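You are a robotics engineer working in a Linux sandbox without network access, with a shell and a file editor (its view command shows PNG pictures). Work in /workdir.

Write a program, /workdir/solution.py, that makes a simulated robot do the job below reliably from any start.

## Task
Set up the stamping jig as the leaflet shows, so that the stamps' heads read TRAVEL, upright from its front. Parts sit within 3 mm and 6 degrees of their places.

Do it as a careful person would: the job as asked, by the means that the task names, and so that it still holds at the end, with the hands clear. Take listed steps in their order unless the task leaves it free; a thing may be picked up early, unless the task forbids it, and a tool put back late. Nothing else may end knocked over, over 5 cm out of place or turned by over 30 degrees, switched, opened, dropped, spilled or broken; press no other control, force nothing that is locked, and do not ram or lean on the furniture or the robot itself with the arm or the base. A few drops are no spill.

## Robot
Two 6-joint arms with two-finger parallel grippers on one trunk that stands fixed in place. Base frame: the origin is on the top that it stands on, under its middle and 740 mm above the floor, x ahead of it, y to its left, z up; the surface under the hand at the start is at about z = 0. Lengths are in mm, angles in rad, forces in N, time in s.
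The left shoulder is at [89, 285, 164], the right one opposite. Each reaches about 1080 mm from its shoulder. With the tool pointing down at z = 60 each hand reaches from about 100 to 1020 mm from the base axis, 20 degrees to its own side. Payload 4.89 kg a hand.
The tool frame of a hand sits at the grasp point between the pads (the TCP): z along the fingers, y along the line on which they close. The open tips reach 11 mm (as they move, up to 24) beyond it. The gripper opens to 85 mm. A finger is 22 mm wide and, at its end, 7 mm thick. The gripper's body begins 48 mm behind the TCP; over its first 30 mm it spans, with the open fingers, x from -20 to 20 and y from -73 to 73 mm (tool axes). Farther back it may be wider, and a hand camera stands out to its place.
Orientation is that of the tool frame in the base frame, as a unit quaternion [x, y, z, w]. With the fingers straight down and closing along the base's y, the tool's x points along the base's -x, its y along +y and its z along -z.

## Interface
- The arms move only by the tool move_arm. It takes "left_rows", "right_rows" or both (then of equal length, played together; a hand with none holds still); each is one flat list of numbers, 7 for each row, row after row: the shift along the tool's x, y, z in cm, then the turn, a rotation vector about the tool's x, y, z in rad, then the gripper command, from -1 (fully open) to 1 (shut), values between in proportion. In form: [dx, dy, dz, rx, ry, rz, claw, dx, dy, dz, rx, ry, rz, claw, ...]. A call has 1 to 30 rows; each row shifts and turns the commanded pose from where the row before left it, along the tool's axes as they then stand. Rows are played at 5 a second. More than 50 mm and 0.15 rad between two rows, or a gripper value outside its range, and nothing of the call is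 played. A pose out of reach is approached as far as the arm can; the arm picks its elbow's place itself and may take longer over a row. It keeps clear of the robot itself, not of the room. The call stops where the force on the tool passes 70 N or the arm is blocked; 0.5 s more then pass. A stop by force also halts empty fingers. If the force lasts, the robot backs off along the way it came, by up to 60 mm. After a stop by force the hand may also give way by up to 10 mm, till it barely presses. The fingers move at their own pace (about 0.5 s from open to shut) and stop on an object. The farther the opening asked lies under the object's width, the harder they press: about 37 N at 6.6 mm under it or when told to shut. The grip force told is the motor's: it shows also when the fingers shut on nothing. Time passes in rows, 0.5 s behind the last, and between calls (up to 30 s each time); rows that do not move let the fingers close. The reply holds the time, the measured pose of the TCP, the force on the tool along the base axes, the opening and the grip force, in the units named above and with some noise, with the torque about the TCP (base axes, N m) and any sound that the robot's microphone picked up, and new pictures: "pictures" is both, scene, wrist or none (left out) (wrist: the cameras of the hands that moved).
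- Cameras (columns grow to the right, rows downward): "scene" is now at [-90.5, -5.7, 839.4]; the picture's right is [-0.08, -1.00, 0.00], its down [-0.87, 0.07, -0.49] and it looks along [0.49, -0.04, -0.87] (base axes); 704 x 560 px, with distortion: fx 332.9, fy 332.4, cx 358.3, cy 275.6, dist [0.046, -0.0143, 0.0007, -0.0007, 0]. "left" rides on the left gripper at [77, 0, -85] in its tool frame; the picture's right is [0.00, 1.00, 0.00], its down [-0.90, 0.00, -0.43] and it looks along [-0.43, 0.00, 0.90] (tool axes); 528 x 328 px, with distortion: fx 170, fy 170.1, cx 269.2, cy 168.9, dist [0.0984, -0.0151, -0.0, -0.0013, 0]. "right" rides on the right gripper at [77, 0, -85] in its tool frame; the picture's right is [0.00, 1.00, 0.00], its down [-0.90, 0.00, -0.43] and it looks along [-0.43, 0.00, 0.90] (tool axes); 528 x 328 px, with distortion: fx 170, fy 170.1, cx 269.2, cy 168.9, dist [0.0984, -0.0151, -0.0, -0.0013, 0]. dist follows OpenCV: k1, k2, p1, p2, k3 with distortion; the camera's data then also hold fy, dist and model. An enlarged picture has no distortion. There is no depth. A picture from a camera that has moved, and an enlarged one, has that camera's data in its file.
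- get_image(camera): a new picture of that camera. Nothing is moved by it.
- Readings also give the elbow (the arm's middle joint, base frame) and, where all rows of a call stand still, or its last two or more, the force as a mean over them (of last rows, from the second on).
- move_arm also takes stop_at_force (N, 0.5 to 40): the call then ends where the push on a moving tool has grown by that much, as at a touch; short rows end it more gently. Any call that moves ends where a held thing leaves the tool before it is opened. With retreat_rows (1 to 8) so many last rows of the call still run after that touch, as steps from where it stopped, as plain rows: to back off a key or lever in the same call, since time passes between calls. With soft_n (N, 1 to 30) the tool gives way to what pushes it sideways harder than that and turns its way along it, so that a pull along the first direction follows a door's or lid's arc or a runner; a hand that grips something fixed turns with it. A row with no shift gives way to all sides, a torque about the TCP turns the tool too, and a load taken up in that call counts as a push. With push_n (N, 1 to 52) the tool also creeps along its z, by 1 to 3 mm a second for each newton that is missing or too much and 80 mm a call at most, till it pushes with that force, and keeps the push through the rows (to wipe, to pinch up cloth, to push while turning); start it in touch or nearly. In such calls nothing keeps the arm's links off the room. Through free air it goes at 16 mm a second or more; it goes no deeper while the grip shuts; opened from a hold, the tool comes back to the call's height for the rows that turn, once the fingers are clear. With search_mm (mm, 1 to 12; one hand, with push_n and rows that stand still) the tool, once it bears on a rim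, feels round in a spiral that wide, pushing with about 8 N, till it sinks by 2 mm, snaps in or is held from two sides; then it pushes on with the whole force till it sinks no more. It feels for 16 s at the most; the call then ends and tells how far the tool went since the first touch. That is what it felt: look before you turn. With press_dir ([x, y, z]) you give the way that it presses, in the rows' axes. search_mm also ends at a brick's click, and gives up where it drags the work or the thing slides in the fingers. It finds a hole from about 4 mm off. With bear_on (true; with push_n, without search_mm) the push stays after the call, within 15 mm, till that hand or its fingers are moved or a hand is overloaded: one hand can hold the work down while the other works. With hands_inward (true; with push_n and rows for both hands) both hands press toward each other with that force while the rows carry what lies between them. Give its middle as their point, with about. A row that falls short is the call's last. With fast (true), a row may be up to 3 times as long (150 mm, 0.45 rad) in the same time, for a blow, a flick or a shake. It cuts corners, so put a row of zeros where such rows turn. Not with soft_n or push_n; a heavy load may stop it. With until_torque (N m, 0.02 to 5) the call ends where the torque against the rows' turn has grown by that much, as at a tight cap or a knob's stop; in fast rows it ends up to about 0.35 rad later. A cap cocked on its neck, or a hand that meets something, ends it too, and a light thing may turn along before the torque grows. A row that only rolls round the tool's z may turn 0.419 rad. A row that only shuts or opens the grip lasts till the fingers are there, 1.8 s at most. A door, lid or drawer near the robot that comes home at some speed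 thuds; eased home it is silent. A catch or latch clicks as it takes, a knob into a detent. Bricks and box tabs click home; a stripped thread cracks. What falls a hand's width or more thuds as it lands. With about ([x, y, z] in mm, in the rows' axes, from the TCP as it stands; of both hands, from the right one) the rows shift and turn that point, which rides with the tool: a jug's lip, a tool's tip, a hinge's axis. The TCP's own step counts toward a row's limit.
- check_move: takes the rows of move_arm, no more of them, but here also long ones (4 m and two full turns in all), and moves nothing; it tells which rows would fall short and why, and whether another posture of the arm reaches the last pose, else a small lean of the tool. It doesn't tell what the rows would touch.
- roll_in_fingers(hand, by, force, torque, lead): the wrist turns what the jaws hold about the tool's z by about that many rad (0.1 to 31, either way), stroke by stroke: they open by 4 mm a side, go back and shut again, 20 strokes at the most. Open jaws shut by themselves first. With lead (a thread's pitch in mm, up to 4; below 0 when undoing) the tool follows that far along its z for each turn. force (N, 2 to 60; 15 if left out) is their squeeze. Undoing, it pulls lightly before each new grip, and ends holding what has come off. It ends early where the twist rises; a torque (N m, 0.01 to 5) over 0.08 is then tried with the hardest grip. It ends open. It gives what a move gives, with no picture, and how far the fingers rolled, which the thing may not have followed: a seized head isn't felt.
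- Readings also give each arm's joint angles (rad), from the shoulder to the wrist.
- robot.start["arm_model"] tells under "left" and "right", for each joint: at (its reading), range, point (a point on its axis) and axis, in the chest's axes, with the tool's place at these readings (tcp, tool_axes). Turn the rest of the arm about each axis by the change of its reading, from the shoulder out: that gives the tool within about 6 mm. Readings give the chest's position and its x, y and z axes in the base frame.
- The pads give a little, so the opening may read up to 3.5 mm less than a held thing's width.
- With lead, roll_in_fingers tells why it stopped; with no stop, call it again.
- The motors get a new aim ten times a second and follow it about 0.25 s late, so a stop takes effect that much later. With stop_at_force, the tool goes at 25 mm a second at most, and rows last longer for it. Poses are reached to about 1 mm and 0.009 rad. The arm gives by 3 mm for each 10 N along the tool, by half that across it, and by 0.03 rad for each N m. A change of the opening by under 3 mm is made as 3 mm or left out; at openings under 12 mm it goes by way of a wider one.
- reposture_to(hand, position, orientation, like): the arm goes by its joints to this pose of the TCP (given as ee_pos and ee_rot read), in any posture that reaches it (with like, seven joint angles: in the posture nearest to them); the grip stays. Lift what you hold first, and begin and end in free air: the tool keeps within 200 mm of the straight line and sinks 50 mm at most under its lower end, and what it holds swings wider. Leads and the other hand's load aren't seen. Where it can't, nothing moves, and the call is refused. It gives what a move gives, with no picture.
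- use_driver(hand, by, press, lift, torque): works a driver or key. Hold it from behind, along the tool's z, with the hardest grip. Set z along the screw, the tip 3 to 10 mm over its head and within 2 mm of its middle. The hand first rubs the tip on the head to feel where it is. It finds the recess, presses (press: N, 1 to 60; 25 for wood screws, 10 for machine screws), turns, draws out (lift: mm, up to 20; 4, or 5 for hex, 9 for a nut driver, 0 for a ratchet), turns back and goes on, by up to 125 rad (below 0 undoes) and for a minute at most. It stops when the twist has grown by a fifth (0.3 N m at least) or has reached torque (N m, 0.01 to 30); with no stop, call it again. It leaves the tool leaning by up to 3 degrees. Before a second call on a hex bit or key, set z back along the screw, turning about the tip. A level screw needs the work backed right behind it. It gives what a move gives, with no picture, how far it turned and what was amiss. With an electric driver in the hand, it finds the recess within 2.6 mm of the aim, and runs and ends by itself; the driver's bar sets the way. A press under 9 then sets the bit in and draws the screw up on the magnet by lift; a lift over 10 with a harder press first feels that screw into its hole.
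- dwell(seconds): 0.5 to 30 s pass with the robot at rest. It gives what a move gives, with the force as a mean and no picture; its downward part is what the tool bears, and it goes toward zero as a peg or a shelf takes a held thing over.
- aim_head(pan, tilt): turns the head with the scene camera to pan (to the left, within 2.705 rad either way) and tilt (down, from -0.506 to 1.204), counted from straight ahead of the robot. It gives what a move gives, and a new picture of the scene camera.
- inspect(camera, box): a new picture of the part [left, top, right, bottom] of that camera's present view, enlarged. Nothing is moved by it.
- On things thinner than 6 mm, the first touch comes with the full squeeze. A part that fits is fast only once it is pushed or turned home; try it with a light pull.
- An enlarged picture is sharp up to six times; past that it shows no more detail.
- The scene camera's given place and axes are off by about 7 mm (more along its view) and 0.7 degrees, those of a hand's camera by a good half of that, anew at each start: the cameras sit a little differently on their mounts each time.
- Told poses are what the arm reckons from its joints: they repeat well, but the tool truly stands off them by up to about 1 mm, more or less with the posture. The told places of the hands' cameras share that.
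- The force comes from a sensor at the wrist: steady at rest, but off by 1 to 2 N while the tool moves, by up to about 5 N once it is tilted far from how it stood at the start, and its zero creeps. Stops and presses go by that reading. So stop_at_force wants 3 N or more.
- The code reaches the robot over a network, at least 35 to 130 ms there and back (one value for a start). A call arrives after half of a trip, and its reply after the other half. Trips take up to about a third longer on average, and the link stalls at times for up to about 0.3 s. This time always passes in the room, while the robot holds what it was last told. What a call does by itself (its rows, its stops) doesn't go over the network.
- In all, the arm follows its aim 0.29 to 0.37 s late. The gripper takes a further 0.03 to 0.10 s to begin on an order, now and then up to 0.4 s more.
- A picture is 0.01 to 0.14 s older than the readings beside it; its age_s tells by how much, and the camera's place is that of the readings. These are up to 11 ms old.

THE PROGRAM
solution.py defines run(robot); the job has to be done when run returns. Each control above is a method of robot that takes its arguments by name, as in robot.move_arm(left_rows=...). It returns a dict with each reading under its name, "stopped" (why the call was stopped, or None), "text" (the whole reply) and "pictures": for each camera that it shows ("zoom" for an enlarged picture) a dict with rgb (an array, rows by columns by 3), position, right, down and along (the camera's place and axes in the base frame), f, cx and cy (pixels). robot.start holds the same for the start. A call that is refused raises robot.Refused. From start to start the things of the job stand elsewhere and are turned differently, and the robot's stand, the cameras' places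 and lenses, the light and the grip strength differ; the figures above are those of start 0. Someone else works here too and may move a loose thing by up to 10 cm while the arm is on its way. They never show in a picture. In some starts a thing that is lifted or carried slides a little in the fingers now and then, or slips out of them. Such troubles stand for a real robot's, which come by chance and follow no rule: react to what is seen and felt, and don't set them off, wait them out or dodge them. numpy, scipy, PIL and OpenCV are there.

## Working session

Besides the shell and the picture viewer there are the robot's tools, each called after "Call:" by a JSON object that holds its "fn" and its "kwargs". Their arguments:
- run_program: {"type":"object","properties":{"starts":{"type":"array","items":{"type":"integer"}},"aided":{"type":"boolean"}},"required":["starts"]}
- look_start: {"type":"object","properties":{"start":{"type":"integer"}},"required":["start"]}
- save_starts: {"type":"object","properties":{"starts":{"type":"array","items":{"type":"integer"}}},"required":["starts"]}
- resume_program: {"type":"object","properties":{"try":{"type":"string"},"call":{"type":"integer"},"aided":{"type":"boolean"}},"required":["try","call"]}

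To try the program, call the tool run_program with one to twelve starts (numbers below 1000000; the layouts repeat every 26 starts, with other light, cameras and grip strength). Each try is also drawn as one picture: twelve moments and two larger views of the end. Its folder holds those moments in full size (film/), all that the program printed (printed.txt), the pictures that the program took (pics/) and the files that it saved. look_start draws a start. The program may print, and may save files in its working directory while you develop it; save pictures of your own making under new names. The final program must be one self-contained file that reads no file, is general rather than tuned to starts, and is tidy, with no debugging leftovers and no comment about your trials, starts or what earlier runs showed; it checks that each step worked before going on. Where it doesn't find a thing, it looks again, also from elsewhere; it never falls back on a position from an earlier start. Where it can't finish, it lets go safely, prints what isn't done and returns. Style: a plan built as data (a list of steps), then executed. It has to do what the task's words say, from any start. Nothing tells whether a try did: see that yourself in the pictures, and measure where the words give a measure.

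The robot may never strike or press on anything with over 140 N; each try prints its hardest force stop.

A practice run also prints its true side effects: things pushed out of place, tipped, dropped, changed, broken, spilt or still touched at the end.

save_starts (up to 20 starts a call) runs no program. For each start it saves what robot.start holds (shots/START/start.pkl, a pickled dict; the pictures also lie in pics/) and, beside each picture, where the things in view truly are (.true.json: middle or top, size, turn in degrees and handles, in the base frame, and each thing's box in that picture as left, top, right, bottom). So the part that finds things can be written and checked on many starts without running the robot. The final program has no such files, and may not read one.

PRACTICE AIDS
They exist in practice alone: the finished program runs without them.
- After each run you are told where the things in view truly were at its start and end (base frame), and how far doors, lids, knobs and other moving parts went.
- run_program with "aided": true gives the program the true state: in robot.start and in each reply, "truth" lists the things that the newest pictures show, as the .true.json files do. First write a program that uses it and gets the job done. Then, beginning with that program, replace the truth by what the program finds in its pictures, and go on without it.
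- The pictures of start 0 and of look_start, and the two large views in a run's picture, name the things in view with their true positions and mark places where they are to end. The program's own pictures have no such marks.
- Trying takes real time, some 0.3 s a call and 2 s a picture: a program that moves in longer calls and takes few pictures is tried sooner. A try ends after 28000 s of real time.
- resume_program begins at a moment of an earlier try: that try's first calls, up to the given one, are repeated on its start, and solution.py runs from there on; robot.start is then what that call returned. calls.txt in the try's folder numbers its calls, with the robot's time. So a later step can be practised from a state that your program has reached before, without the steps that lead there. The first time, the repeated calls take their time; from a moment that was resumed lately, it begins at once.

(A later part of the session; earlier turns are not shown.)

Call:
{"fn": "run_program", "kwargs": {"starts": [63,64,65,66,67,68,69,70,71,72,73,75]}}

```text
start 63: the program ran to its end; ended at 475 s after 398 calls; force stops 0; side effects: none; picture: runs/052_start63/film.png
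truly, at the start (base frame, mm): stamping jig middle [264.0, 13.0, 31.0], turned -134.0 degrees; long brass tag middle [240.0, -224.0, 20.0], turned -90.0 degrees; stamp guide middle [298.0, -269.0, 20.0], turned 94.0 degrees; letter e stamp middle [230.0, 307.0, 39.0], turned -90.0 degrees; letter a stamp middle [230.0, 231.0, 39.0], turned 0.0 degrees; letter l stamp middle [290.0, 307.0, 39.0], turned -90.0 degrees; letter r stamp middle [290.0, 269.0, 39.0], turned -180.0 degrees; letter v stamp middle [290.0, 231.0, 39.0], turned -90.0 degrees; letter t stamp middle [290.0, 193.0, 39.0], turned -90.0 degrees; stamping jig leaflet middle [486.0, -4.0, 133.0], turned -89.0 degrees; jig parts board middle [277.0, -224.0, 10.0], turned -90.0 degrees; copper wire spool middle [575.0, 625.0, 24.0], turned 90.0 degrees; letter k stamp middle [230.0, 269.0, 39.0], turned -90.0 degrees; stamp rack middle [260.0, 250.0, 14.0], turned -90.0 degrees; letter f stamp middle [230.0, 193.0, 39.0], turned -90.0 degrees; duster middle [218.0, 549.0, 23.0], its own corners [[254.0, 573.0, 1.0], [197.0, 632.0, 1.0], [240.0, 638.0, 28.0], [169.0, 469.0, 1.0]], 18% lying open
truly, at the end (base frame, mm): stamping jig middle [264.0, 13.0, 31.0], turned -134.0 degrees; long brass tag middle [264.0, 13.0, 26.0], turned -134.0 degrees; stamp guide middle [263.0, 13.0, 44.0], turned -134.0 degrees; letter e stamp middle [245.0, -5.0, 62.0], turned -134.0 degrees; letter a stamp middle [269.0, 19.0, 62.0], turned -134.0 degrees; letter l stamp middle [233.0, -17.0, 62.0], turned -134.0 degrees; letter r stamp middle [281.0, 31.0, 62.0], turned -134.0 degrees; letter v stamp middle [257.0, 7.0, 62.0], turned -134.0 degrees; letter t stamp middle [293.0, 44.0, 62.0], turned -135.0 degrees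; jig parts board middle [278.0, -224.0, 10.0], turned -90.0 degrees; stamping jig leaflet middle [486.0, -4.0, 133.0], turned -89.0 degrees; stamping block middle [550.0, -470.0, 15.0], turned -82.0 degrees
Trying again: the part slipped out of the fingers.
The jig is set up and reads TRAVEL.

start 64: the program ran to its end; ended at 508 s after 433 calls; force stops 0; side effects: none; picture: runs/052_start64/film.png
truly, at the start (base frame, mm): stamping jig middle [268.0, -15.0, 31.0], turned -177.0 degrees; long brass tag middle [224.0, -185.0, 20.0], turned -98.0 degrees; stamp guide middle [335.0, -266.0, 16.0], turned -105.0 degrees; letter e stamp middle [230.0, 307.0, 39.0], turned -90.0 degrees; letter a stamp middle [230.0, 231.0, 39.0], turned 0.0 degrees; letter l stamp middle [290.0, 307.0, 39.0], turned -90.0 degrees; letter r stamp middle [290.0, 269.0, 39.0], turned -180.0 degrees; letter v stamp middle [290.0, 231.0, 39.0], turned -90.0 degrees; letter t stamp middle [290.0, 193.0, 39.0], turned -90.0 degrees; stamping jig leaflet middle [522.0, 81.0, 133.0], turned -93.0 degrees; copper wire spool middle [575.0, 625.0, 24.0], turned 90.0 degrees; letter k stamp middle [230.0, 269.0, 39.0], turned -90.0 degrees; stamp rack middle [260.0, 250.0, 14.0], turned -90.0 degrees
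truly, at the end (base frame, mm): stamping jig middle [268.0, -15.0, 31.0], turned -177.0 degrees; long brass tag middle [268.0, -15.0, 26.0], turned 3.0 degrees; stamp guide middle [268.0, -15.0, 44.0], turned 3.0 degrees; letter e stamp middle [243.0, -17.0, 62.0], turned -177.0 degrees; letter a stamp middle [276.0, -15.0, 62.0], turned -177.0 degrees; letter l stamp middle [226.0, -17.0, 62.0], turned -177.0 degrees; letter r stamp middle [293.0, -14.0, 62.0], turned -177.0 degrees; letter v stamp middle [260.0, -16.0, 62.0], turned -177.0 degrees; letter t stamp middle [310.0, -13.0, 62.0], turned -177.0 degrees; jig parts board middle [262.0, -190.0, 10.0], turned -98.0 degrees; stamping block middle [550.0, -470.0, 15.0], turned -82.0 degrees
Trying again: the stamp guide is no longer where it was seen.
The jig is set up and reads TRAVEL.

start 65: the program ran to its end; ended at 499 s after 416 calls; force stops 0; side effects: none; picture: runs/052_start65/film.png
truly, at the start (base frame, mm): stamping jig middle [275.0, 52.0, 31.0], turned 36.0 degrees; long brass tag middle [222.0, -170.0, 20.0], turned -90.0 degrees; stamp guide middle [296.0, -170.0, 20.0], turned -90.0 degrees; letter a stamp middle [230.0, 281.0, 39.0], turned 0.0 degrees; letter l stamp middle [290.0, 357.0, 39.0], turned -90.0 degrees; letter r stamp middle [290.0, 319.0, 39.0], turned -180.0 degrees; letter v stamp middle [290.0, 281.0, 39.0], turned -90.0 degrees; letter t stamp middle [290.0, 243.0, 39.0], turned -90.0 degrees; stamping jig leaflet middle [501.0, 82.0, 133.0], turned -90.0 degrees; copper wire spool middle [575.0, 675.0, 24.0], turned 90.0 degrees; brass wire spool middle [560.0, 760.0, 24.0], turned 90.0 degrees; duster middle [218.0, 599.0, 23.0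], its own corners [[254.0, 623.0, 1.0], [197.0, 682.0, 1.0], [240.0, 688.0, 28.0], [169.0, 519.0, 1.0]], 18% lying open; jig parts board middle [260.0, -170.0, 10.0], turned -90.0 degrees; letter f stamp middle [230.0, 243.0, 39.0], turned -90.0 degrees; stamp rack middle [260.0, 300.0, 14.0], turned -90.0 degrees
truly, at the end (base frame, mm): stamping jig middle [275.0, 52.0, 31.0], turned 36.0 degrees; long brass tag middle [275.0, 52.0, 26.0], turned -144.0 degrees; stamp guide middle [275.0, 52.0, 44.0], turned -144.0 degrees; letter e stamp middle [295.0, 67.0, 62.0], turned 36.0 degrees; letter a stamp middle [268.0, 46.0, 62.0], turned 36.0 degrees; letter l stamp middle [309.0, 77.0, 62.0], turned 36.0 degrees; letter r stamp middle [254.0, 36.0, 62.0], turned 36.0 degrees; letter v stamp middle [281.0, 57.0, 62.0], turned 36.0 degrees; letter t stamp middle [241.0, 26.0, 62.0], turned 36.0 degrees; jig parts board middle [260.0, -170.0, 10.0], turned -90.0 degrees; stamping block middle [550.0, -420.0, 15.0], turned -82.0 degrees; rawhide mallet middle [457.0, -602.0, 19.0], turned -78.0 degrees
The jig is set up and reads TRAVEL.

start 66: the program ran to its end; ended at 934 s after 829 calls; force stops 0; side effects: none; picture: runs/052_start66/film.png
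truly, at the start (base frame, mm): stamping jig middle [310.0, 30.0, 31.0], turned -90.0 degrees; long brass tag middle [284.0, -218.0, 20.0], turned -93.0 degrees; stamp guide middle [384.0, -299.0, 20.0], turned -62.0 degrees; letter e stamp middle [280.0, 307.0, 39.0], turned -90.0 degrees; letter a stamp middle [280.0, 231.0, 39.0], turned 0.0 degrees; letter l stamp middle [340.0, 307.0, 39.0], turned -90.0 degrees; letter r stamp middle [340.0, 269.0, 39.0], turned -180.0 degrees; letter v stamp middle [340.0, 231.0, 39.0], turned -90.0 degrees; letter t stamp middle [340.0, 193.0, 39.0], turned -90.0 degrees; stamping jig leaflet middle [549.0, 96.0, 133.0], turned -99.0 degrees; copper wire spool middle [625.0, 625.0, 24.0], turned 90.0 degrees; brass wire spool middle [610.0, 710.0, 24.0], turned 90.0 degrees; jig parts board middle [322.0, -220.0, 10.0], turned -93.0 degrees; stamping block middle [600.0, -470.0, 15.0], turned -82.0 degrees
truly, at the end (base frame, mm): stamping jig middle [310.0, 30.0, 31.0], turned -90.0 degrees; stamp guide middle [310.0, 30.0, 44.0], turned -90.0 degrees; letter e stamp middle [309.0, 5.0, 62.0], turned -90.0 degrees; letter a stamp middle [309.0, 39.0, 62.0], turned -90.0 degrees; letter l stamp middle [310.0, -12.0, 62.0], turned -90.0 degrees; letter r stamp middle [309.0, 56.0, 62.0], turned -90.0 degrees; letter v stamp middle [309.0, 22.0, 62.0], turned -90.0 degrees; letter t stamp middle [309.0, 73.0, 62.0], turned -90.0 degrees; jig parts board middle [322.0, -220.0, 10.0], turned -93.0 degrees; stamping block middle [600.0, -470.0, 15.0], turned -82.0 degrees
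Trying again: the part slipped out of the fingers.
Trying again: the part slipped out of the fingers.
Trying again: the part slipped out of the fingers.
Trying again: the right hand met something on its way.
Trying again: the right hand met something on its way.
solution.py:1905: UserWarning: Gimbal lock detected. Setting third angle to zero since it is not possible to uniquely determine all angles.
  if isinstance(v,(list,tuple)): return '('+', '.join(_f(x) for x in v)+')'
Trying again: the stamp L is no longer where it was seen.
Trying again: the part slipped out of the fingers.
The jig is set up and reads TRAVEL.

start 67: the program ran to its end; ended at 464 s after 393 calls; force stops 0; side effects: none; picture: runs/052_start67/film.png
truly, at the start (base frame, mm): stamping jig middle [367.0, 26.0, 31.0], turned 177.0 degrees; long brass tag middle [335.0, -152.0, 20.0], turned -95.0 degrees; stamp guide middle [409.0, -159.0, 20.0], turned -95.0 degrees; letter e stamp middle [330.0, 359.0, 39.0], turned -92.0 degrees; letter a stamp middle [327.0, 283.0, 39.0], turned -2.0 degrees; letter l stamp middle [390.0, 357.0, 39.0], turned -92.0 degrees; letter r stamp middle [389.0, 319.0, 39.0], turned 178.0 degrees; letter v stamp middle [387.0, 281.0, 39.0], turned -92.0 degrees; letter t stamp middle [386.0, 243.0, 39.0], turned -92.0 degrees; stamping jig leaflet middle [595.0, -44.0, 133.0], turned -92.0 degrees; letter k stamp middle [329.0, 321.0, 39.0], turned -92.0 degrees; stamp rack middle [358.0, 301.0, 14.0], turned -92.0 degrees; letter f stamp middle [326.0, 245.0, 39.0], turned -92.0 degrees; jig parts board middle [373.0, -155.0, 10.0], turned -95.0 degrees; duster middle [318.0, 599.0, 23.0], its own corners [[354.0, 623.0, 1.0],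 [297.0, 682.0, 1.0], [340.0, 688.0, 28.0], [269.0, 519.0, 1.0]], 18% lying open; copper wire spool middle [675.0, 675.0, 24.0], turned 90.0 degrees
truly, at the end (base frame, mm): stamping jig middle [367.0, 26.0, 31.0], turned 177.0 degrees; long brass tag middle [367.0, 27.0, 26.0], turned -3.0 degrees; stamp guide middle [367.0, 26.0, 44.0], turned -3.0 degrees; letter e stamp middle [342.0, 28.0, 62.0], turned 177.0 degrees; letter a stamp middle [375.0, 26.0, 62.0], turned 176.0 degrees; letter l stamp middle [324.0, 29.0, 62.0], turned 177.0 degrees; letter r stamp middle [392.0, 25.0, 62.0], turned 177.0 degrees; letter v stamp middle [358.0, 27.0, 62.0], turned 177.0 degrees; letter t stamp middle [409.0, 24.0, 62.0], turned 177.0 degrees; jig parts board middle [374.0, -155.0, 10.0], turned -95.0 degrees; stamping jig leaflet middle [595.0, -44.0, 133.0], turned -92.0 degrees; stamping block middle [650.0, -420.0, 15.0], turned -82.0 degrees
The jig is set up and reads TRAVEL.

start 68: the program ran to its end; ended at 468 s after 407 calls; force stops 0; side effects: none; picture: runs/052_start68/film.png
truly, at the start (base frame, mm): stamping jig middle [310.0, -20.0, 31.0], turned -90.0 degrees; long brass tag middle [277.0, -260.0, 20.0], turned -112.0 degrees; stamp guide middle [349.0, -328.0, 20.0], turned 68.0 degrees; letter e stamp middle [284.0, 260.0, 39.0], turned -91.0 degrees; letter a stamp middle [283.0, 184.0, 39.0], turned -1.0 degrees; letter l stamp middle [344.0, 259.0, 39.0], turned -91.0 degrees; letter r stamp middle [344.0, 221.0, 39.0], turned 179.0 degrees; letter v stamp middle [343.0, 183.0, 39.0], turned -91.0 degrees; letter t stamp middle [343.0, 145.0, 39.0], turned -91.0 degrees; stamping jig leaflet middle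 [549.0, -94.0, 133.0], turned -92.0 degrees; copper wire spool middle [625.0, 575.0, 24.0], turned 90.0 degrees; stamp rack middle [314.0, 203.0, 14.0], turned -91.0 degrees; letter k stamp middle [284.0, 222.0, 39.0], turned -91.0 degrees; letter f stamp middle [283.0, 146.0, 39.0], turned -91.0 degrees; brass wire spool middle [610.0, 660.0, 24.0], turned 90.0 degrees; jig parts board middle [312.0, -274.0, 10.0], turned -112.0 degrees
truly, at the end (base frame, mm): stamping jig middle [310.0, -20.0, 31.0], turned -90.0 degrees; stamp guide middle [310.0, -20.0, 44.0], turned 90.0 degrees; letter e stamp middle [309.0, -45.0, 62.0], turned -90.0 degrees; letter a stamp middle [309.0, -12.0, 62.0], turned -90.0 degrees; letter l stamp middle [309.0, -63.0, 62.0], turned -90.0 degrees; letter r stamp middle [309.0, 5.0, 62.0], turned -90.0 degrees; letter v stamp middle [310.0, -28.0, 62.0], turned -90.0 degrees; letter t stamp middle [310.0, 22.0, 62.0], turned -90.0 degrees; jig parts board middle [312.0, -274.0, 10.0], turned -112.0 degrees; stamping jig leaflet middle [549.0, -94.0, 133.0], turned -92.0 degrees
The jig is set up and reads TRAVEL.

start 69: the program ran to its end; ended at 454 s after 390 calls; force stops 0; side effects: none; picture: runs/052_start69/film.png
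truly, at the start (base frame, mm): stamping jig middle [305.0, 12.0, 31.0], turned -170.0 degrees; long brass tag middle [272.0, -269.0, 20.0], turned -84.0 degrees; stamp guide middle [374.0, -183.0, 20.0], turned -109.0 degrees; letter e stamp middle [280.0, 257.0, 39.0], turned -90.0 degrees; letter a stamp middle [280.0, 181.0, 39.0], turned 0.0 degrees; letter l stamp middle [340.0, 257.0, 39.0], turned -90.0 degrees; letter r stamp middle [340.0, 219.0, 39.0], turned -180.0 degrees; letter v stamp middle [340.0, 181.0, 39.0], turned -90.0 degrees; letter t stamp middle [340.0, 143.0, 39.0], turned -90.0 degrees; stamping jig leaflet middle [541.0, -90.0, 133.0], turned -92.0 degrees; copper wire spool middle [625.0, 575.0, 24.0], turned 90.0 degrees; brass wire spool middle [610.0, 660.0, 24.0], turned 90.0 degrees; jig parts board middle [310.0, -265.0, 10.0], turned -84.0 degrees; letter f stamp middle [280.0, 143.0, 39.0], turned -90.0 degrees
truly, at the end (base frame, mm): stamping jig middle [305.0, 12.0, 31.0], turned -170.0 degrees; long brass tag middle [306.0, 13.0, 26.0], turned 10.0 degrees; stamp guide middle [305.0, 12.0, 44.0], turned -170.0 degrees; letter e stamp middle [279.0, 7.0, 62.0], turned -170.0 degrees; letter a stamp middle [313.0, 13.0, 62.0], turned -170.0 degrees; letter l stamp middle [263.0, 5.0, 62.0], turned -170.0 degrees; letter r stamp middle [329.0, 16.0, 62.0], turned -170.0 degrees; letter v stamp middle [296.0, 11.0, 62.0], turned -170.0 degrees; letter t stamp middle [347.0, 19.0, 62.0], turned -170.0 degrees; jig parts board middle [310.0, -265.0, 10.0], turned -84.0 degrees; stamping jig leaflet middle [541.0, -90.0, 133.0], turned -92.0 degrees
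The jig is set up and reads TRAVEL.

start 70: the program ran to its end; ended at 468 s after 384 calls; force stops 0; side effects: none; picture: runs/052_start70/film.png
truly, at the start (base frame, mm): stamping jig middle [254.0, 70.0, 31.0], turned -17.0 degrees; long brass tag middle [223.0, -223.0, 20.0], turned -82.0 degrees; stamp guide middle [285.0, -258.0, 20.0], turned 98.0 degrees; letter a stamp middle [230.0, 231.0, 39.0], turned 0.0 degrees; letter l stamp middle [290.0, 307.0, 39.0], turned -90.0 degrees; letter r stamp middle [290.0, 269.0, 39.0], turned -180.0 degrees; letter v stamp middle [290.0, 231.0, 39.0], turned -90.0 degrees; letter t stamp middle [290.0, 193.0, 39.0], turned -90.0 degrees; stamping jig leaflet middle [486.0, -23.0, 133.0], turned -92.0 degrees; copper wire spool middle [575.0, 625.0, 24.0], turned 90.0 degrees; brass wire spool middle [560.0, 710.0, 24.0], turned 90.0 degrees; letter f stamp middle [230.0, 193.0, 39.0], turned -90.0 degrees; duster middle [218.0, 549.0, 23.0], its own corners [[254.0, 573.0, 1.0], [197.0, 632.0, 1.0], [240.0, 638.0, 28.0], [169.0, 469.0, 1.0]], 18% lying open; stamp rack middle [260.0, 250.0, 14.0], turned -90.0 degrees; jig parts board middle [261.0, -218.0, 10.0], turned -82.0 degrees; letter k stamp middle [230.0, 269.0, 39.0], turned -90.0 degrees
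truly, at the end (base frame, mm): stamping jig middle [254.0, 70.0, 31.0], turned -17.0 degrees; long brass tag middle [255.0, 70.0, 26.0], turned -17.0 degrees; stamp guide middle [255.0, 70.0, 44.0], turned 163.0 degrees; letter e stamp middle [279.0, 63.0, 62.0], turned -17.0 degrees; letter a stamp middle [246.0, 73.0, 62.0], turned -17.0 degrees; letter l stamp middle [296.0, 58.0, 62.0], turned -17.0 degrees; letter r stamp middle [230.0, 78.0, 62.0], turned -17.0 degrees; letter v stamp middle [262.0, 68.0, 62.0], turned -17.0 degrees; letter t stamp middle [214.0, 83.0, 62.0], turned -17.0 degrees; jig parts board middle [261.0, -218.0, 10.0], turned -82.0 degrees; stamping jig leaflet middle [486.0, -23.0, 133.0], turned -92.0 degrees; stamping block middle [550.0, -470.0, 15.0], turned -82.0 degrees
The jig is set up and reads TRAVEL.

start 71: the program ran to its end; ended at 432 s after 381 calls; force stops 0; side effects: none; picture: runs/052_start71/film.png
truly, at the start (base frame, mm): stamping jig middle [365.0, 149.0, 31.0], turned -143.0 degrees; long brass tag middle [341.0, -90.0, 20.0], turned -98.0 degrees; stamp guide middle [414.0, -100.0, 20.0], turned -98.0 degrees; letter e stamp middle [330.0, 407.0, 39.0], turned -90.0 degrees; letter a stamp middle [330.0, 331.0, 39.0], turned 0.0 degrees; letter l stamp middle [390.0, 407.0, 39.0], turned -90.0 degrees; letter r stamp middle [390.0, 369.0, 39.0], turned -180.0 degrees; letter v stamp middle [390.0, 331.0, 39.0], turned -90.0 degrees; letter t stamp middle [390.0, 293.0, 39.0], turned -90.0 degrees; stamping jig leaflet middle [616.0, 98.0, 133.0], turned -86.0 degrees; jig parts board middle [378.0, -95.0, 10.0], turned -98.0 degrees; letter k stamp middle [330.0, 369.0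, 39.0], turned -90.0 degrees; letter f stamp middle [330.0, 293.0, 39.0], turned -90.0 degrees; duster middle [318.0, 649.0, 23.0], its own corners [[354.0, 673.0, 1.0], [297.0, 732.0, 1.0], [340.0, 738.0, 28.0], [269.0, 569.0, 1.0]], 18% lying open; stamp rack middle [360.0, 350.0, 14.0], turned -90.0 degrees
truly, at the end (base frame, mm): stamping jig middle [365.0, 149.0, 31.0], turned -143.0 degrees; long brass tag middle [365.0, 149.0, 26.0], turned -143.0 degrees; stamp guide middle [365.0, 149.0, 44.0], turned -143.0 degrees; letter e stamp middle [344.0, 134.0, 62.0], turned -143.0 degrees; letter a stamp middle [372.0, 154.0, 62.0], turned -143.0 degrees; letter l stamp middle [331.0, 123.0, 62.0], turned -143.0 degrees; letter r stamp middle [385.0, 165.0, 62.0], turned -143.0 degrees; letter v stamp middle [358.0, 144.0, 62.0], turned -142.0 degrees; letter t stamp middle [399.0, 175.0, 62.0], turned -143.0 degrees; jig parts board middle [379.0, -95.0, 10.0], turned -98.0 degrees; stamping block middle [650.0, -370.0, 15.0], turned -82.0 degrees
The jig is set up and reads TRAVEL.

start 72: the program ran to its end; ended at 488 s after 397 calls; force stops 0; side effects: none; picture: runs/052_start72/film.png
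truly, at the start (base frame, mm): stamping jig middle [291.0, 60.0, 31.0], turned 142.0 degrees; long brass tag middle [284.0, -199.0, 20.0], turned -84.0 degrees; stamp guide middle [358.0, -192.0, 20.0], turned -84.0 degrees; letter e stamp middle [280.0, 307.0, 39.0], turned -90.0 degrees; letter a stamp middle [280.0, 231.0, 39.0], turned 0.0 degrees; letter l stamp middle [340.0, 307.0, 39.0], turned -90.0 degrees; letter r stamp middle [340.0, 269.0, 39.0], turned -180.0 degrees; letter v stamp middle [340.0, 231.0, 39.0], turned -90.0 degrees; letter t stamp middle [340.0, 193.0, 39.0], turned -90.0 degrees; stamping jig leaflet middle [541.0, 85.0, 133.0], turned -83.0 degrees; copper wire spool middle [625.0, 625.0, 24.0], turned 90.0 degrees; duster middle [268.0, 549.0, 23.0], its own corners [[304.0, 573.0, 1.0], [247.0, 632.0, 1.0], [290.0, 638.0, 28.0], [219.0, 469.0, 1.0]], 18% lying open; brass wire spool middle [610.0, 710.0, 24.0], turned 90.0 degrees; letter k stamp middle [280.0, 269.0, 39.0], turned -90.0 degrees; stamp rack middle [310.0, 250.0, 14.0], turned -90.0 degrees; jig parts board middle [322.0, -196.0, 10.0], turned -84.0 degrees
truly, at the end (base frame, mm): stamping jig middle [291.0, 60.0, 31.0], turned 142.0 degrees; long brass tag middle [290.0, 60.0, 26.0], turned -38.0 degrees; stamp guide middle [291.0, 60.0, 44.0], turned -38.0 degrees; letter e stamp middle [271.0, 76.0, 62.0], turned 142.0 degrees; letter a stamp middle [298.0, 55.0, 62.0], turned 142.0 degrees; letter l stamp middle [257.0, 87.0, 62.0], turned 142.0 degrees; letter r stamp middle [311.0, 45.0, 62.0], turned 142.0 degrees; letter v stamp middle [285.0, 66.0, 62.0], turned 142.0 degrees; letter t stamp middle [325.0, 34.0, 62.0], turned 142.0 degrees; jig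 parts board middle [322.0, -195.0, 10.0], turned -84.0 degrees; stamping block middle [600.0, -470.0, 15.0], turned -82.0 degrees
The jig is set up and reads TRAVEL.

start 73: the program ran to its end; ended at 458 s after 405 calls; force stops 0; side effects: none; picture: runs/052_start73/film.png
truly, at the start (base frame, mm): stamping jig middle [298.0, 64.0, 31.0], turned -17.0 degrees; long brass tag middle [290.0, -224.0, 20.0], turned -85.0 degrees; stamp guide middle [381.0, -172.0, 20.0], turned -110.0 degrees; letter e stamp middle [280.0, 307.0, 39.0], turned -90.0 degrees; letter a stamp middle [280.0, 231.0, 39.0], turned 0.0 degrees; letter l stamp middle [340.0, 307.0, 39.0], turned -90.0 degrees; letter r stamp middle [340.0, 269.0, 39.0], turned -180.0 degrees; letter v stamp middle [340.0, 231.0, 39.0], turned -90.0 degrees; letter t stamp middle [340.0, 193.0, 39.0], turned -90.0 degrees; stamping jig leaflet middle [574.0, 33.0, 133.0], turned -90.0 degrees; letter k stamp middle [280.0, 269.0, 39.0], turned -90.0 degrees; stamp rack middle [310.0, 250.0, 14.0], turned -90.0 degrees; letter f stamp middle [280.0, 193.0, 39.0], turned -90.0 degrees; duster middle [268.0, 550.0, 23.0], its own corners [[304.0, 573.0, 1.0], [247.0, 632.0, 1.0], [290.0, 638.0, 28.0], [219.0, 469.0, 1.0]], 18% lying open; jig parts board middle [328.0, -221.0, 10.0], turned -85.0 degrees; copper wire spool middle [625.0, 625.0, 24.0], turned 90.0 degrees
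truly, at the end (base frame, mm): stamping jig middle [297.0, -19.0, 31.0], turned -16.0 degrees; long brass tag middle [297.0, -19.0, 26.0], turned -16.0 degrees; stamp guide middle [297.0, -19.0, 44.0], turned -16.0 degrees; letter e stamp middle [322.0, -26.0, 62.0], turned -16.0 degrees; letter a stamp middle [289.0, -17.0, 62.0], turned -16.0 degrees; letter l stamp middle [338.0, -31.0, 62.0], turned -16.0 degrees; letter r stamp middle [273.0, -13.0, 62.0], turned -16.0 degrees; letter v stamp middle [305.0, -22.0, 62.0], turned -16.0 degrees; letter t stamp middle [257.0, -8.0, 62.0], turned -16.0 degrees; jig parts board middle [328.0, -221.0, 10.0], turned -85.0 degrees; stamping block middle [600.0, -470.0, 15.0], turned -82.0 degrees
The jig is set up and reads TRAVEL.

start 75: the program ran to its end; ended at 2368 s after 2097 calls; force stops 0; side effects: none; picture: runs/052_start75/film.png
truly, at the start (base frame, mm): stamping jig middle [255.0, 8.0, 31.0], turned 143.0 degrees; long brass tag middle [227.0, -215.0, 20.0], turned -95.0 degrees; stamp guide middle [319.0, -259.0, 20.0], turned -60.0 degrees; letter e stamp middle [230.0, 307.0, 39.0], turned -90.0 degrees; letter a stamp middle [230.0, 231.0, 39.0], turned 0.0 degrees; letter l stamp middle [290.0, 307.0, 39.0], turned -90.0 degrees; letter r stamp middle [290.0, 269.0, 39.0], turned -180.0 degrees; letter v stamp middle [290.0, 231.0, 39.0], turned -90.0 degrees; letter t stamp middle [290.0, 193.0, 39.0], turned -90.0 degrees; stamping jig leaflet middle [522.0, 38.0, 133.0], turned -91.0 degrees; stamp rack middle [260.0, 250.0, 14.0], turned -90.0 degrees; letter k stamp middle [230.0, 269.0, 39.0], turned -90.0 degrees; letter f stamp middle [230.0, 193.0, 39.0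], turned -90.0 degrees; jig parts board middle [264.0, -218.0, 10.0], turned -95.0 degrees; copper wire spool middle [575.0, 625.0, 24.0], turned 90.0 degrees
truly, at the end (base frame, mm): stamping jig middle [255.0, 8.0, 31.0], turned 143.0 degrees; long brass tag middle [256.0, 8.0, 26.0], turned -37.0 degrees; stamp guide middle [254.0, 8.0, 44.0], turned -37.0 degrees; letter e stamp middle [234.0, 23.0, 62.0], turned 143.0 degrees; letter a stamp middle [261.0, 3.0, 62.0], turned 143.0 degrees; letter l stamp middle [220.0, 33.0, 62.0], turned 143.0 degrees; letter r stamp middle [275.0, -7.0, 62.0], turned 143.0 degrees; letter v stamp middle [248.0, 13.0, 62.0], turned 143.0 degrees; letter t stamp middle [288.0, -17.0, 62.0], turned 143.0 degrees; jig parts board middle [265.0, -218.0, 10.0], turned -95.0 degrees; stamping block middle [550.0, -470.0, 15.0], turned -82.0 degrees; stamping jig leaflet middle [522.0, 38.0, 133.0], turned -91.0 degrees
Trying again: the part slipped out of the fingers.
Trying again: the stamp A does not stay upright.
Trying again: the stamp A does not stay upright.
Trying again: the stamp A does not stay upright.
Trying again: the stamp A does not stay upright.
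Trying again: the stamp A does not stay upright.
Trying again: the stamp A slipped out of the fingers.
solution.py:1905: UserWarning: Gimbal lock detected. Setting third angle to zero since it is not possible to uniquely determine all angles.
  if isinstance(v,(list,tuple)): return '('+', '.join(_f(x) for x in v)+')'
The jig is set up and reads TRAVEL.
```

```bash
cd /workdir; cat dev/tr2.sh; grep -n "> install\|! \|SOUND\|> stand_up\|> pick\|> set_down" runs/052_start75/trace.txt | cut -c1-170 | sed -n 1,60p
```

```text
#!/bin/bash
# tr2.sh RUN FROM TO : very compact trace
grep "> pick\|! pick\|sink\|STOPPED\|> drag\|drag_clear \|EXP\|> make_room\|SOUND\|measure_grip\|> lay_aside\|! set_down\|! put\|> put\|! drag\|not found\|top_side  *->\|bevel" /workdir/runs/$1*/trace.txt | awk -v a=$2 -v b=$3 '$1>=a && $1<=b' | sed 's/stopped in row//; s/; the commanded pose.*\( \[[^]]*\] \[[^]]*\] [0-9.]*\)$/\1/; s/(right hand)//; s/  */ /g; s/the right hand did not get there//; s/the force on the tool changed by as much as was asked/force/; s/(v[0-9, v]*)//; s/ F=.*//; s/(stamp [A-Z], //' | grep -v "STOPPED.*force.*" | cut -c1-${4:-120}
27:  46.3 > install (brass tag)
43:  62.9   > pick (brass tag, brass tag20.0[226.9 -214.6 18.8 | 85.0 0.3 -1.3](v20, v21), )
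78: 125.8 > install (stamp guide)
94: 140.9   > pick (stamp guide, stamp guide28.0[319.7 -258.3 9.7 | 119.6 0.2 -0.4](v35, v36), )
120: 182.8 > install (stamp T)
127: 186.9   > pick (stamp T, stamp12.0[289.7 194.1 4.0 | -90.3 -0.0 0.0](), )
150: 234.9 > install (stamp R)
155: 234.9   > pick (stamp R, stamp12.0[290.2 270.0 4.0 | 179.7 0.0 -0.0](), )
178: 283.2 > install (stamp A)
183: 283.2   > pick (stamp A, stamp12.0[230.2 232.4 4.0 | -0.6 0.0 0.0](), )
191: 301.4   ! put the part slipped out of the fingers
242: 336.1   > stand_up (stamp A, stamp12.0[227.1 253.0 45.2 | 101.9 -54.8 -25.0](v80, v83))
245: 344.1     > pick (stamp A, stamp12.0[227.1 253.0 45.2 | 101.9 -54.8 -25.0](v80, v83), )
255: 363.5     > set_down (<generator object Job.stand_up.<locals>.<genexpr> at 0x7f178388fa40>)
300: 395.0   > stand_up (stamp A, stamp12.0[128.6 156.1 11.4 | -91.4 -0.6 1.0](v94, v98))
303: 405.1     > pick (stamp A, stamp12.0[128.6 156.1 11.4 | -91.4 -0.6 1.0](v94, v98), )
312: 428.1     > set_down (<generator object Job.stand_up.<locals>.<genexpr> at 0x7f178388fa40>)
358: 453.0   > stand_up (stamp A, stamp12.0[130.0 159.9 12.0 | -91.0 0.8 2.3](v109, v113))
361: 461.5     > pick (stamp A, stamp12.0[130.0 159.9 12.0 | -91.0 0.8 2.3](v109, v113), )
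370: 484.4     > set_down (<generator object Job.stand_up.<locals>.<genexpr> at 0x7f178388fa40>)
424: 517.4   > stand_up (stamp A, stamp12.0[129.3 158.8 13.0 | -90.9 0.2 1.9](v124, v136))
427: 527.1     > pick (stamp A, stamp12.0[129.3 158.8 13.0 | -90.9 0.2 1.9](v124, v136), )
436: 550.0     > set_down (<generator object Job.stand_up.<locals>.<genexpr> at 0x7f178388fa40>)
482: 574.8   > stand_up (stamp A, stamp12.0[130.1 159.7 13.0 | -91.0 0.3 -0.7](v147, v151))
485: 584.8     > pick (stamp A, stamp12.0[130.1 159.7 13.0 | -91.0 0.3 -0.7](v147, v151), )
494: 606.1     > set_down (<generator object Job.stand_up.<locals>.<genexpr> at 0x7f178388fa40>)
542: 635.0   > stand_up (stamp A, stamp12.0[129.9 159.7 12.3 | -91.7 0.7 1.1](v162, v166))
545: 645.4     > pick (stamp A, stamp12.0[129.9 159.7 12.3 | -91.7 0.7 1.1](v162, v166), )
554: 668.3     > set_down (<generator object Job.stand_up.<locals>.<genexpr> at 0x7f178388fa40>)
608: 701.5   > stand_up (stamp A, stamp12.0[130.1 159.5 13.8 | -90.8 -0.1 6.7](v177, v189))
611: 711.2     > pick (stamp A, stamp12.0[130.1 159.5 13.8 | -90.8 -0.1 6.7](v177, v189), )
620: 736.1     > set_down (<generator object Job.stand_up.<locals>.<genexpr> at 0x7f178388fa40>)
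666: 761.0   > stand_up (stamp A, stamp12.0[130.1 160.1 13.2 | -91.0 0.2 3.5](v200, v204))
669: 771.2     > pick (stamp A, stamp12.0[130.1 160.1 13.2 | -91.0 0.2 3.5](v200, v204), )
678: 800.3     > set_down (<generator object Job.stand_up.<locals>.<genexpr> at 0x7f178388fa40>)
723: 825.7   > stand_up (stamp A, stamp12.0[130.6 160.1 12.2 | -89.8 0.7 4.9](v215, v219))
726: 835.9     > pick (stamp A, stamp12.0[130.6 160.1 12.2 | -89.8 0.7 4.9](v215, v219), )
735: 861.1     > set_down (<generator object Job.stand_up.<locals>.<genexpr> at 0x7f178388f940>)
780: 886.2   > stand_up (stamp A, stamp12.0[130.7 161.2 8.1 | -90.2 3.1 2.1](v230, v234))
783: 896.5     > pick (stamp A, stamp12.0[130.7 161.2 8.1 | -90.2 3.1 2.1](v230, v234), )
792: 919.5     > set_down (<generator object Job.stand_up.<locals>.<genexpr> at 0x7f178388f940>)
848: 956.9   > stand_up (stamp A, stamp12.0[128.6 159.8 12.9 | -90.7 0.4 0.4](v245, v257))
851: 966.7     > pick (stamp A, stamp12.0[128.6 159.8 12.9 | -90.7 0.4 0.4](v245, v257), )
860: 987.5     > set_down (<generator object Job.stand_up.<locals>.<genexpr> at 0x7f178388fa40>)
943:1039.6   > stand_up (stamp A, stamp12.0[130.6 162.0 11.7 | -90.3 0.3 7.6](v292, v296))
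946:1048.6     > pick (stamp A, stamp12.0[130.6 162.0 11.7 | -90.3 0.3 7.6](v292, v296), )
955:1071.7     > set_down (<generator object Job.stand_up.<locals>.<genexpr> at 0x7f178388fa40>)
1007:1104.8   > stand_up (stamp A, stamp12.0[128.7 158.2 11.9 | -88.7 1.0 2.7](v307, v319))
1010:1115.2     > pick (stamp A, stamp12.0[128.7 158.2 11.9 | -88.7 1.0 2.7](v307, v319), )
1019:1140.4     > set_down (<generator object Job.stand_up.<locals>.<genexpr> at 0x7f178388fa40>)
1071:1173.9   > stand_up (stamp A, stamp12.0[129.7 159.4 12.8 | -90.8 0.5 3.1](v330, v342))
1074:1184.1     > pick (stamp A, stamp12.0[129.7 159.4 12.8 | -90.8 0.5 3.1](v330, v342), )
1083:1205.0     > set_down (<generator object Job.stand_up.<locals>.<genexpr> at 0x7f178388fa40>)
1137:1238.7   > stand_up (stamp A, stamp12.0[130.5 159.6 11.3 | -91.1 1.4 5.6](v353, v365))
1140:1248.5     > pick (stamp A, stamp12.0[130.5 159.6 11.3 | -91.1 1.4 5.6](v353, v365), )
1149:1269.6     > set_down (<generator object Job.stand_up.<locals>.<genexpr> at 0x7f178388fa40>)
1207:1306.3   > stand_up (stamp A, stamp12.0[129.9 160.2 11.6 | -90.6 1.1 6.8](v376, v388))
1210:1316.5     > pick (stamp A, stamp12.0[129.9 160.2 11.6 | -90.6 1.1 6.8](v376, v388), )
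1219:1337.8     > set_down (<generator object Job.stand_up.<locals>.<genexpr> at 0x7f178388fa40>)
1273:1374.5   > stand_up (stamp A, stamp12.0[129.8 159.7 11.5 | -93.2 1.3 1.3](v399, v411))
```

View /workdir/runs/052_start75/film.png

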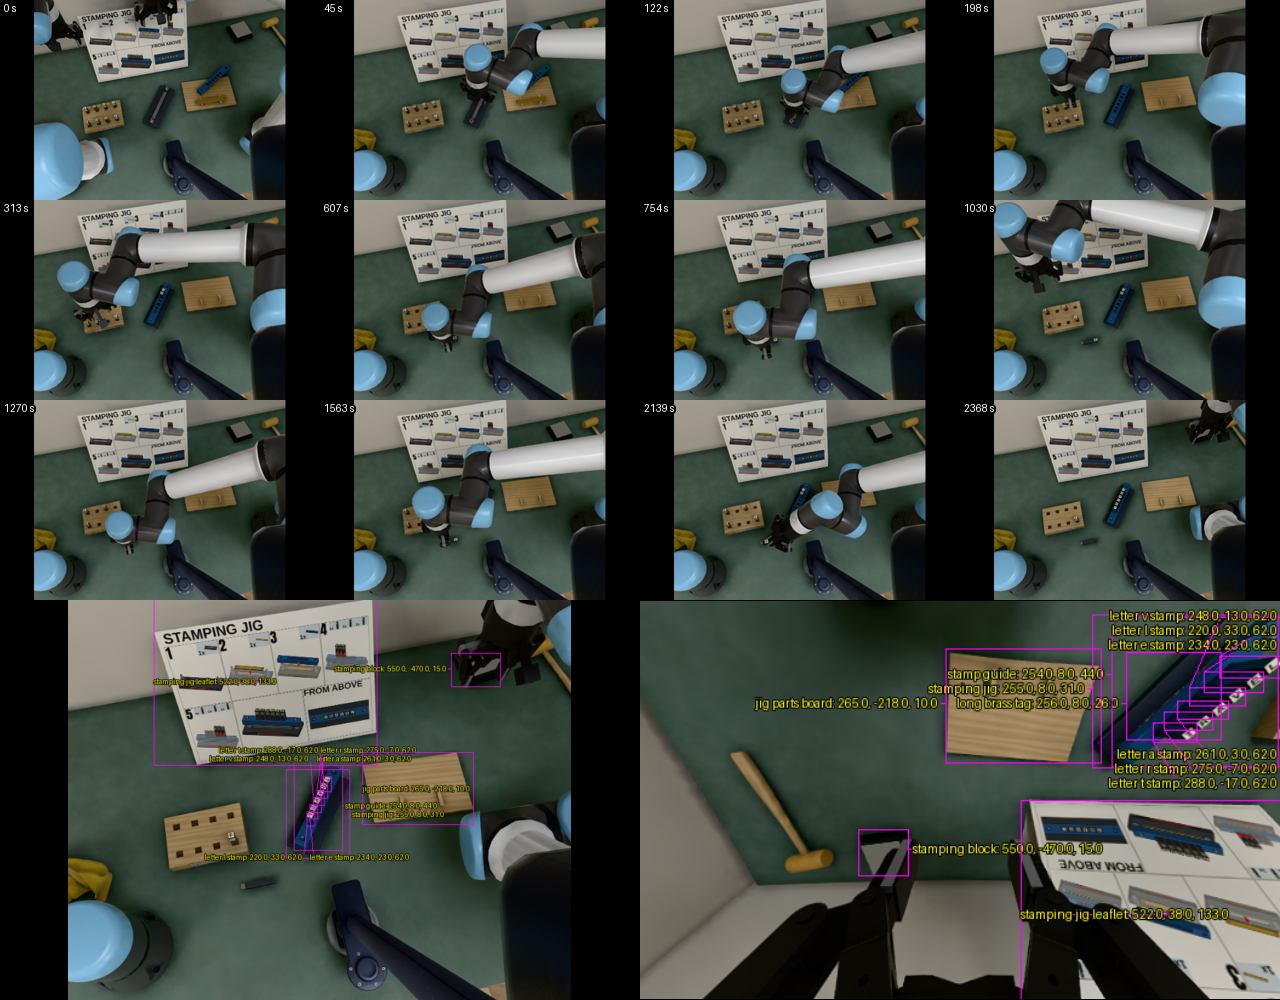

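```bash
cd /workdir; sed -n 183,300p runs/052_start75/trace.txt | grep -v "refine" | cut -c1-230 | head -70; cat dev/lv.py
```

```text
 283.2   > pick (stamp A, stamp12.0[230.2 232.4 4.0 | -0.6 0.0 0.0](), )
 288.5     set_opening (23.00) -> None 23.1
 293.7     line_up () -> None [ 0.1  0.2 -1.2 -4.3 -0.1  0.9]
 296.1     sink (30.24, 4.00, 6) -> False [233.8 231.6 78.6 | -0.4 0.0 0.2] F=[0.  0.  0.4]
 297.8     set_opening (0) -> None 12.0
 299.4   > put (stamp A)
 301.4     STOPPED stopped in row 6 (right hand): the held thing left the tool; the commanded pose is now the measured one [233.5, 198.7, 182.4] [-0.1, 0.0, -0.1] 0.0
 301.4   ! put the part slipped out of the fingers
 301.4   > back_off ()
 305.0     set_opening (56.00) -> None 56.4
 305.0   > find (stamp A)
 305.0     > find_stray (stamp A)
 307.8       > standing_stray (stamp A, [230.17035854 197.97761085], 130)
 307.8         stamp_under ((v58)) -> Fit[0.0 0.0 0.0 | 0.0 0.0 0.0] s=0.00 n=0 
 307.8         stamp_under () -> Fit[0.0 0.0 0.0 | 0.0 0.0 0.0] s=0.00 n=0 
 307.8         stamp_under ((v59), ([219.6 255.5 78.7 | -7.4 -4.7 34.7], [219.2 255.4 79.4 | -19.1 -37.7 2.6])) -> Fit[239.2 298.5 22.0 | -11.3 -10.0 40.0] s=0.56 n=188 
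 307.8         stamp_under ((v60), ([219.6 255.5 78.7 | -7.4 -4.7 34.7], [219.2 255.4 79.4 | -19.1 -37.7 2.6])) -> Fit[244.4 300.9 15.3 | -10.2 -12.6 40.4] s=0.49 n=189 
 307.8         stamp_under ((v61)) -> Fit[0.0 0.0 0.0 | 0.0 0.0 0.0] s=0.00 n=0 
 307.8         stamp_under () -> Fit[0.0 0.0 0.0 | 0.0 0.0 0.0] s=0.00 n=0 
 307.8         stamp_under ((v62)) -> Fit[0.0 0.0 0.0 | 0.0 0.0 0.0] s=0.00 n=0 
 307.8         stamp_under () -> Fit[0.0 0.0 0.0 | 0.0 0.0 0.0] s=0.00 n=0 
 307.8       sight (v63, stamp, 190) -> ([243.2 267.7 14.0 | 66.0 0.0 0.0], [402.2 41.8 14.0 | 87.0 0.0 0.0], [200.2 250.5 14.0 | 90.0 0.0 0.0], [304.8 234.5 14.0 | 6.0 0.0 0.0], [234.3 331.1 14.0 | 6.0 0.0 0.0], [338.6 232.8 14.0
 307.8       settle_on ((v64), stamp) -> Fit[243.9 261.8 13.6 | -94.9 33.5 10.2] s=0.67 n=143 
 307.8       settle_on ((v65), stamp) -> Fit[430.6 19.7 -8.1 | 88.5 -0.2 2.4] s=0.43 n=120 
 307.8       settle_on ((v66), stamp) -> Fit[210.0 246.2 8.7 | -89.9 1.3 -2.6] s=0.49 n=136 
 307.8       settle_on ((v67), stamp) -> Fit[304.5 235.0 20.6 | -172.3 -15.1 -2.3] s=0.66 n=137 
 307.8       settle_on ((v68), stamp) -> Fit[237.2 319.8 25.6 | -179.8 -1.3 -0.1] s=0.44 n=93 
 307.8       settle_on ((v69), stamp) -> Fit[284.0 231.2 62.7 | 6.6 21.3 1.9] s=0.53 n=128 
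 307.8       settle_on ((v70), stamp) -> Fit[256.0 297.1 26.9 | -136.4 32.1 1.2] s=0.42 n=78 
 307.8       settle_on ((v71), stamp) -> Fit[250.4 188.0 51.9 | 168.5 21.4 5.5] s=0.43 n=115 
 307.8       settle_on ((v72), stamp) -> Fit[235.0 190.6 17.9 | 168.3 -37.0 4.5] s=0.54 n=137 
 307.8       settle_on ((v73), stamp) -> Fit[421.6 60.4 1.5 | 89.4 -0.7 -0.4] s=0.31 n=74 
 307.8       sight (v74, stamp rack, 190) -> ([259.9 249.0 0.0 | 87.0 0.0 0.0], [237.7 295.5 0.0 | 0.0 0.0 0.0]) 
 307.8       read_stamps (v75, 90, 70) -> {E:[230.5 308.1 4.0 | -90.8 0.0 0.0], V:[290.0 231.5 4.0 | -90.6 -0.0 0.0], F:[229.6 194.0 4.0 | -90.6 0.0 -0.0]} 
 307.8       > look_from_aside (stamp12.0[243.9 261.8 13.6 | -94.9 33.5 10.2](v64))
 325.8         settle_on ((v64, v76), stamp) -> Fit[237.0 260.9 21.4 | -97.7 36.6 -2.2] s=0.42 n=286 
 325.8         > look_again (stamp12.0[237.0 260.9 21.4 | -97.7 36.6 -2.2](v64))
 331.0       > standing_stray (stamp A, (290, 240), 230)
 331.0         stamp_under ((v78)) -> Fit[0.0 0.0 0.0 | 0.0 0.0 0.0] s=0.00 n=0 
 331.0         stamp_under () -> Fit[0.0 0.0 0.0 | 0.0 0.0 0.0] s=0.00 n=0 
 331.0         stamp_under ((v79), ([221.1 269.5 62.4 | -10.4 -9.4 -26.8])) -> Fit[221.3 268.4 -6.6 | -10.7 -0.3 -0.1] s=0.62 n=182 
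 331.0         stamp_under ((v80), ([221.1 269.5 62.4 | -10.4 -9.4 -26.8])) -> Fit[229.6 229.1 23.6 | -9.0 -14.1 -31.9] s=0.94 n=185 
 331.0       standing_stray  -> stamp12.0[226.9 253.4 49.3 | 102.5 -55.4 -25.5](v80) 
 331.0       sight (v81, stamp rack, 290) -> ([261.5 252.0 0.0 | 90.0 0.0 0.0], [232.3 486.4 0.0 | 177.0 0.0 0.0], [260.0 172.5 0.0 | 90.0 0.0 0.0]) 
 331.0       read_stamps (v82, 90, 70) -> {V:[289.9 232.1 4.0 | -90.4 -0.0 0.0], L:[290.5 308.0 4.0 | -90.2 -0.0 -0.0], F:[229.8 194.5 4.0 | -90.4 0.0 0.0], E:[230.6 308.4 4.0 | -90.3 -0.0 -0.0], K:[231.2 274.2 4.0 | -90.2 0.0 0.0
 331.0       > look_from_aside (stamp12.0[226.9 253.4 49.3 | 102.5 -55.4 -25.5](v80))
 336.1         > look_again (stamp12.0[226.9 253.4 49.3 | 102.5 -55.4 -25.5](v80))
 336.1         look_again  -> stamp12.0[227.1 253.0 45.2 | 101.9 -54.8 -25.0](v80, v83) 
 336.1       look_from_aside  -> stamp12.0[227.1 253.0 45.2 | 101.9 -54.8 -25.0](v80, v83) 
 336.1     find_stray  -> stamp12.0[227.1 253.0 45.2 | 101.9 -54.8 -25.0](v80, v83) 
 336.1   find  -> stamp12.0[227.1 253.0 45.2 | 101.9 -54.8 -25.0](v80, v83) 
 336.1   > stand_up (stamp A, stamp12.0[227.1 253.0 45.2 | 101.9 -54.8 -25.0](v80, v83))
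 344.1     > choose_grasp (stamp A, stamp12.0[227.1 253.0 45.2 | 101.9 -54.8 -25.0](v80, v83), <<run_path>.Clutter object at 0x7f17838c1940>)
 344.1     choose_grasp  ->  
 344.1     > pick (stamp A, stamp12.0[227.1 253.0 45.2 | 101.9 -54.8 -25.0](v80, v83), )
 350.6       set_opening (28.94) -> None 28.3
 354.9       > look_again (stamp12.0[227.1 253.0 45.2 | 101.9 -54.8 -25.0](v80, v83))
 354.9       look_again  -> stamp12.0[227.1 253.0 45.4 | 101.9 -54.8 -25.0](v80, v83, v86) 
 357.1       line_up () -> None [ 0.2 -0.1 -0.3 -4.2 -0.5 -2.3]
 360.6         STOPPED stopped in row 14 (right hand): the force on the tool changed by as much as was asked; the commanded pose now lies on the row's line, as far along as the tool got [218.5, 253.5, 90.4] [0.8, 0.5, 1.0] 28.3
 360.6       sink (27.61, 2.00, 6) -> True [219.4 253.5 90.4 | 90.0 -20.0 -6.1] F=[0.8 0.5 1. ]
 361.9       set_opening (0) -> None 12.0
 363.5     > set_down (<generator object Job.stand_up.<locals>.<genexpr> at 0x7f178388fa40>)
 378.0         STOPPED stopped in row 17 (right hand): the force on the tool changed by as much as was asked; the commanded pose now lies on the row's line, as far along as the tool got [128.5, 121.1, 35.0] [1.2, 0.7, 2.2] 12.0
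 378.0       sink (40, 1.50, 4) -> True [129.4 121.1 35.0 | -90.1 35.9 -0.1] F=[1.2 0.7 2.2]
 378.0       > let_go (10)
 379.1         set_opening (22.00) -> None 22.4
 383.2         set_opening (56.00) -> None 56.4
 383.2   > find (stamp A)
 383.2     > find_stray (stamp A)
import sys,pickle,cv2,numpy as np,math
sys.path.insert(0,'/workdir/dev')
import core as S
from dbg import *
def load(run):
    L=pickle.load(open(f'/workdir/runs/{run}/views.pkl','rb'))
    return L
def view(L,i):
    d=L[i]; h=FakeHand(); h.mount=d['mount'];h.mount_error=d['mount_error'].copy();h.tool=d['tool'];h.opening=d['opening'];h.side=d['side']
    p=dict(d['picture'],rgb=cv2.imdecode(d['picture']['rgb'],1))
    v=S.View(p,h); v.raw=p['rgb']; v.label=d['label']; return v
def tag(im,t):
    im=np.ascontiguousarray(im); cv2.putText(im,t,(5,18),0,0.6,(255,255,0),2); return im
if __name__=='__main__':
    import glob
    run=glob.glob('/workdir/runs/%s*'%sys.argv[1])[0].split('/')[-1]
    L=load(run); cols=int(sys.argv[2])
    save([tag(view(L,int(i)).raw.copy(),i) for i in sys.argv[3:]],cols=cols)
```

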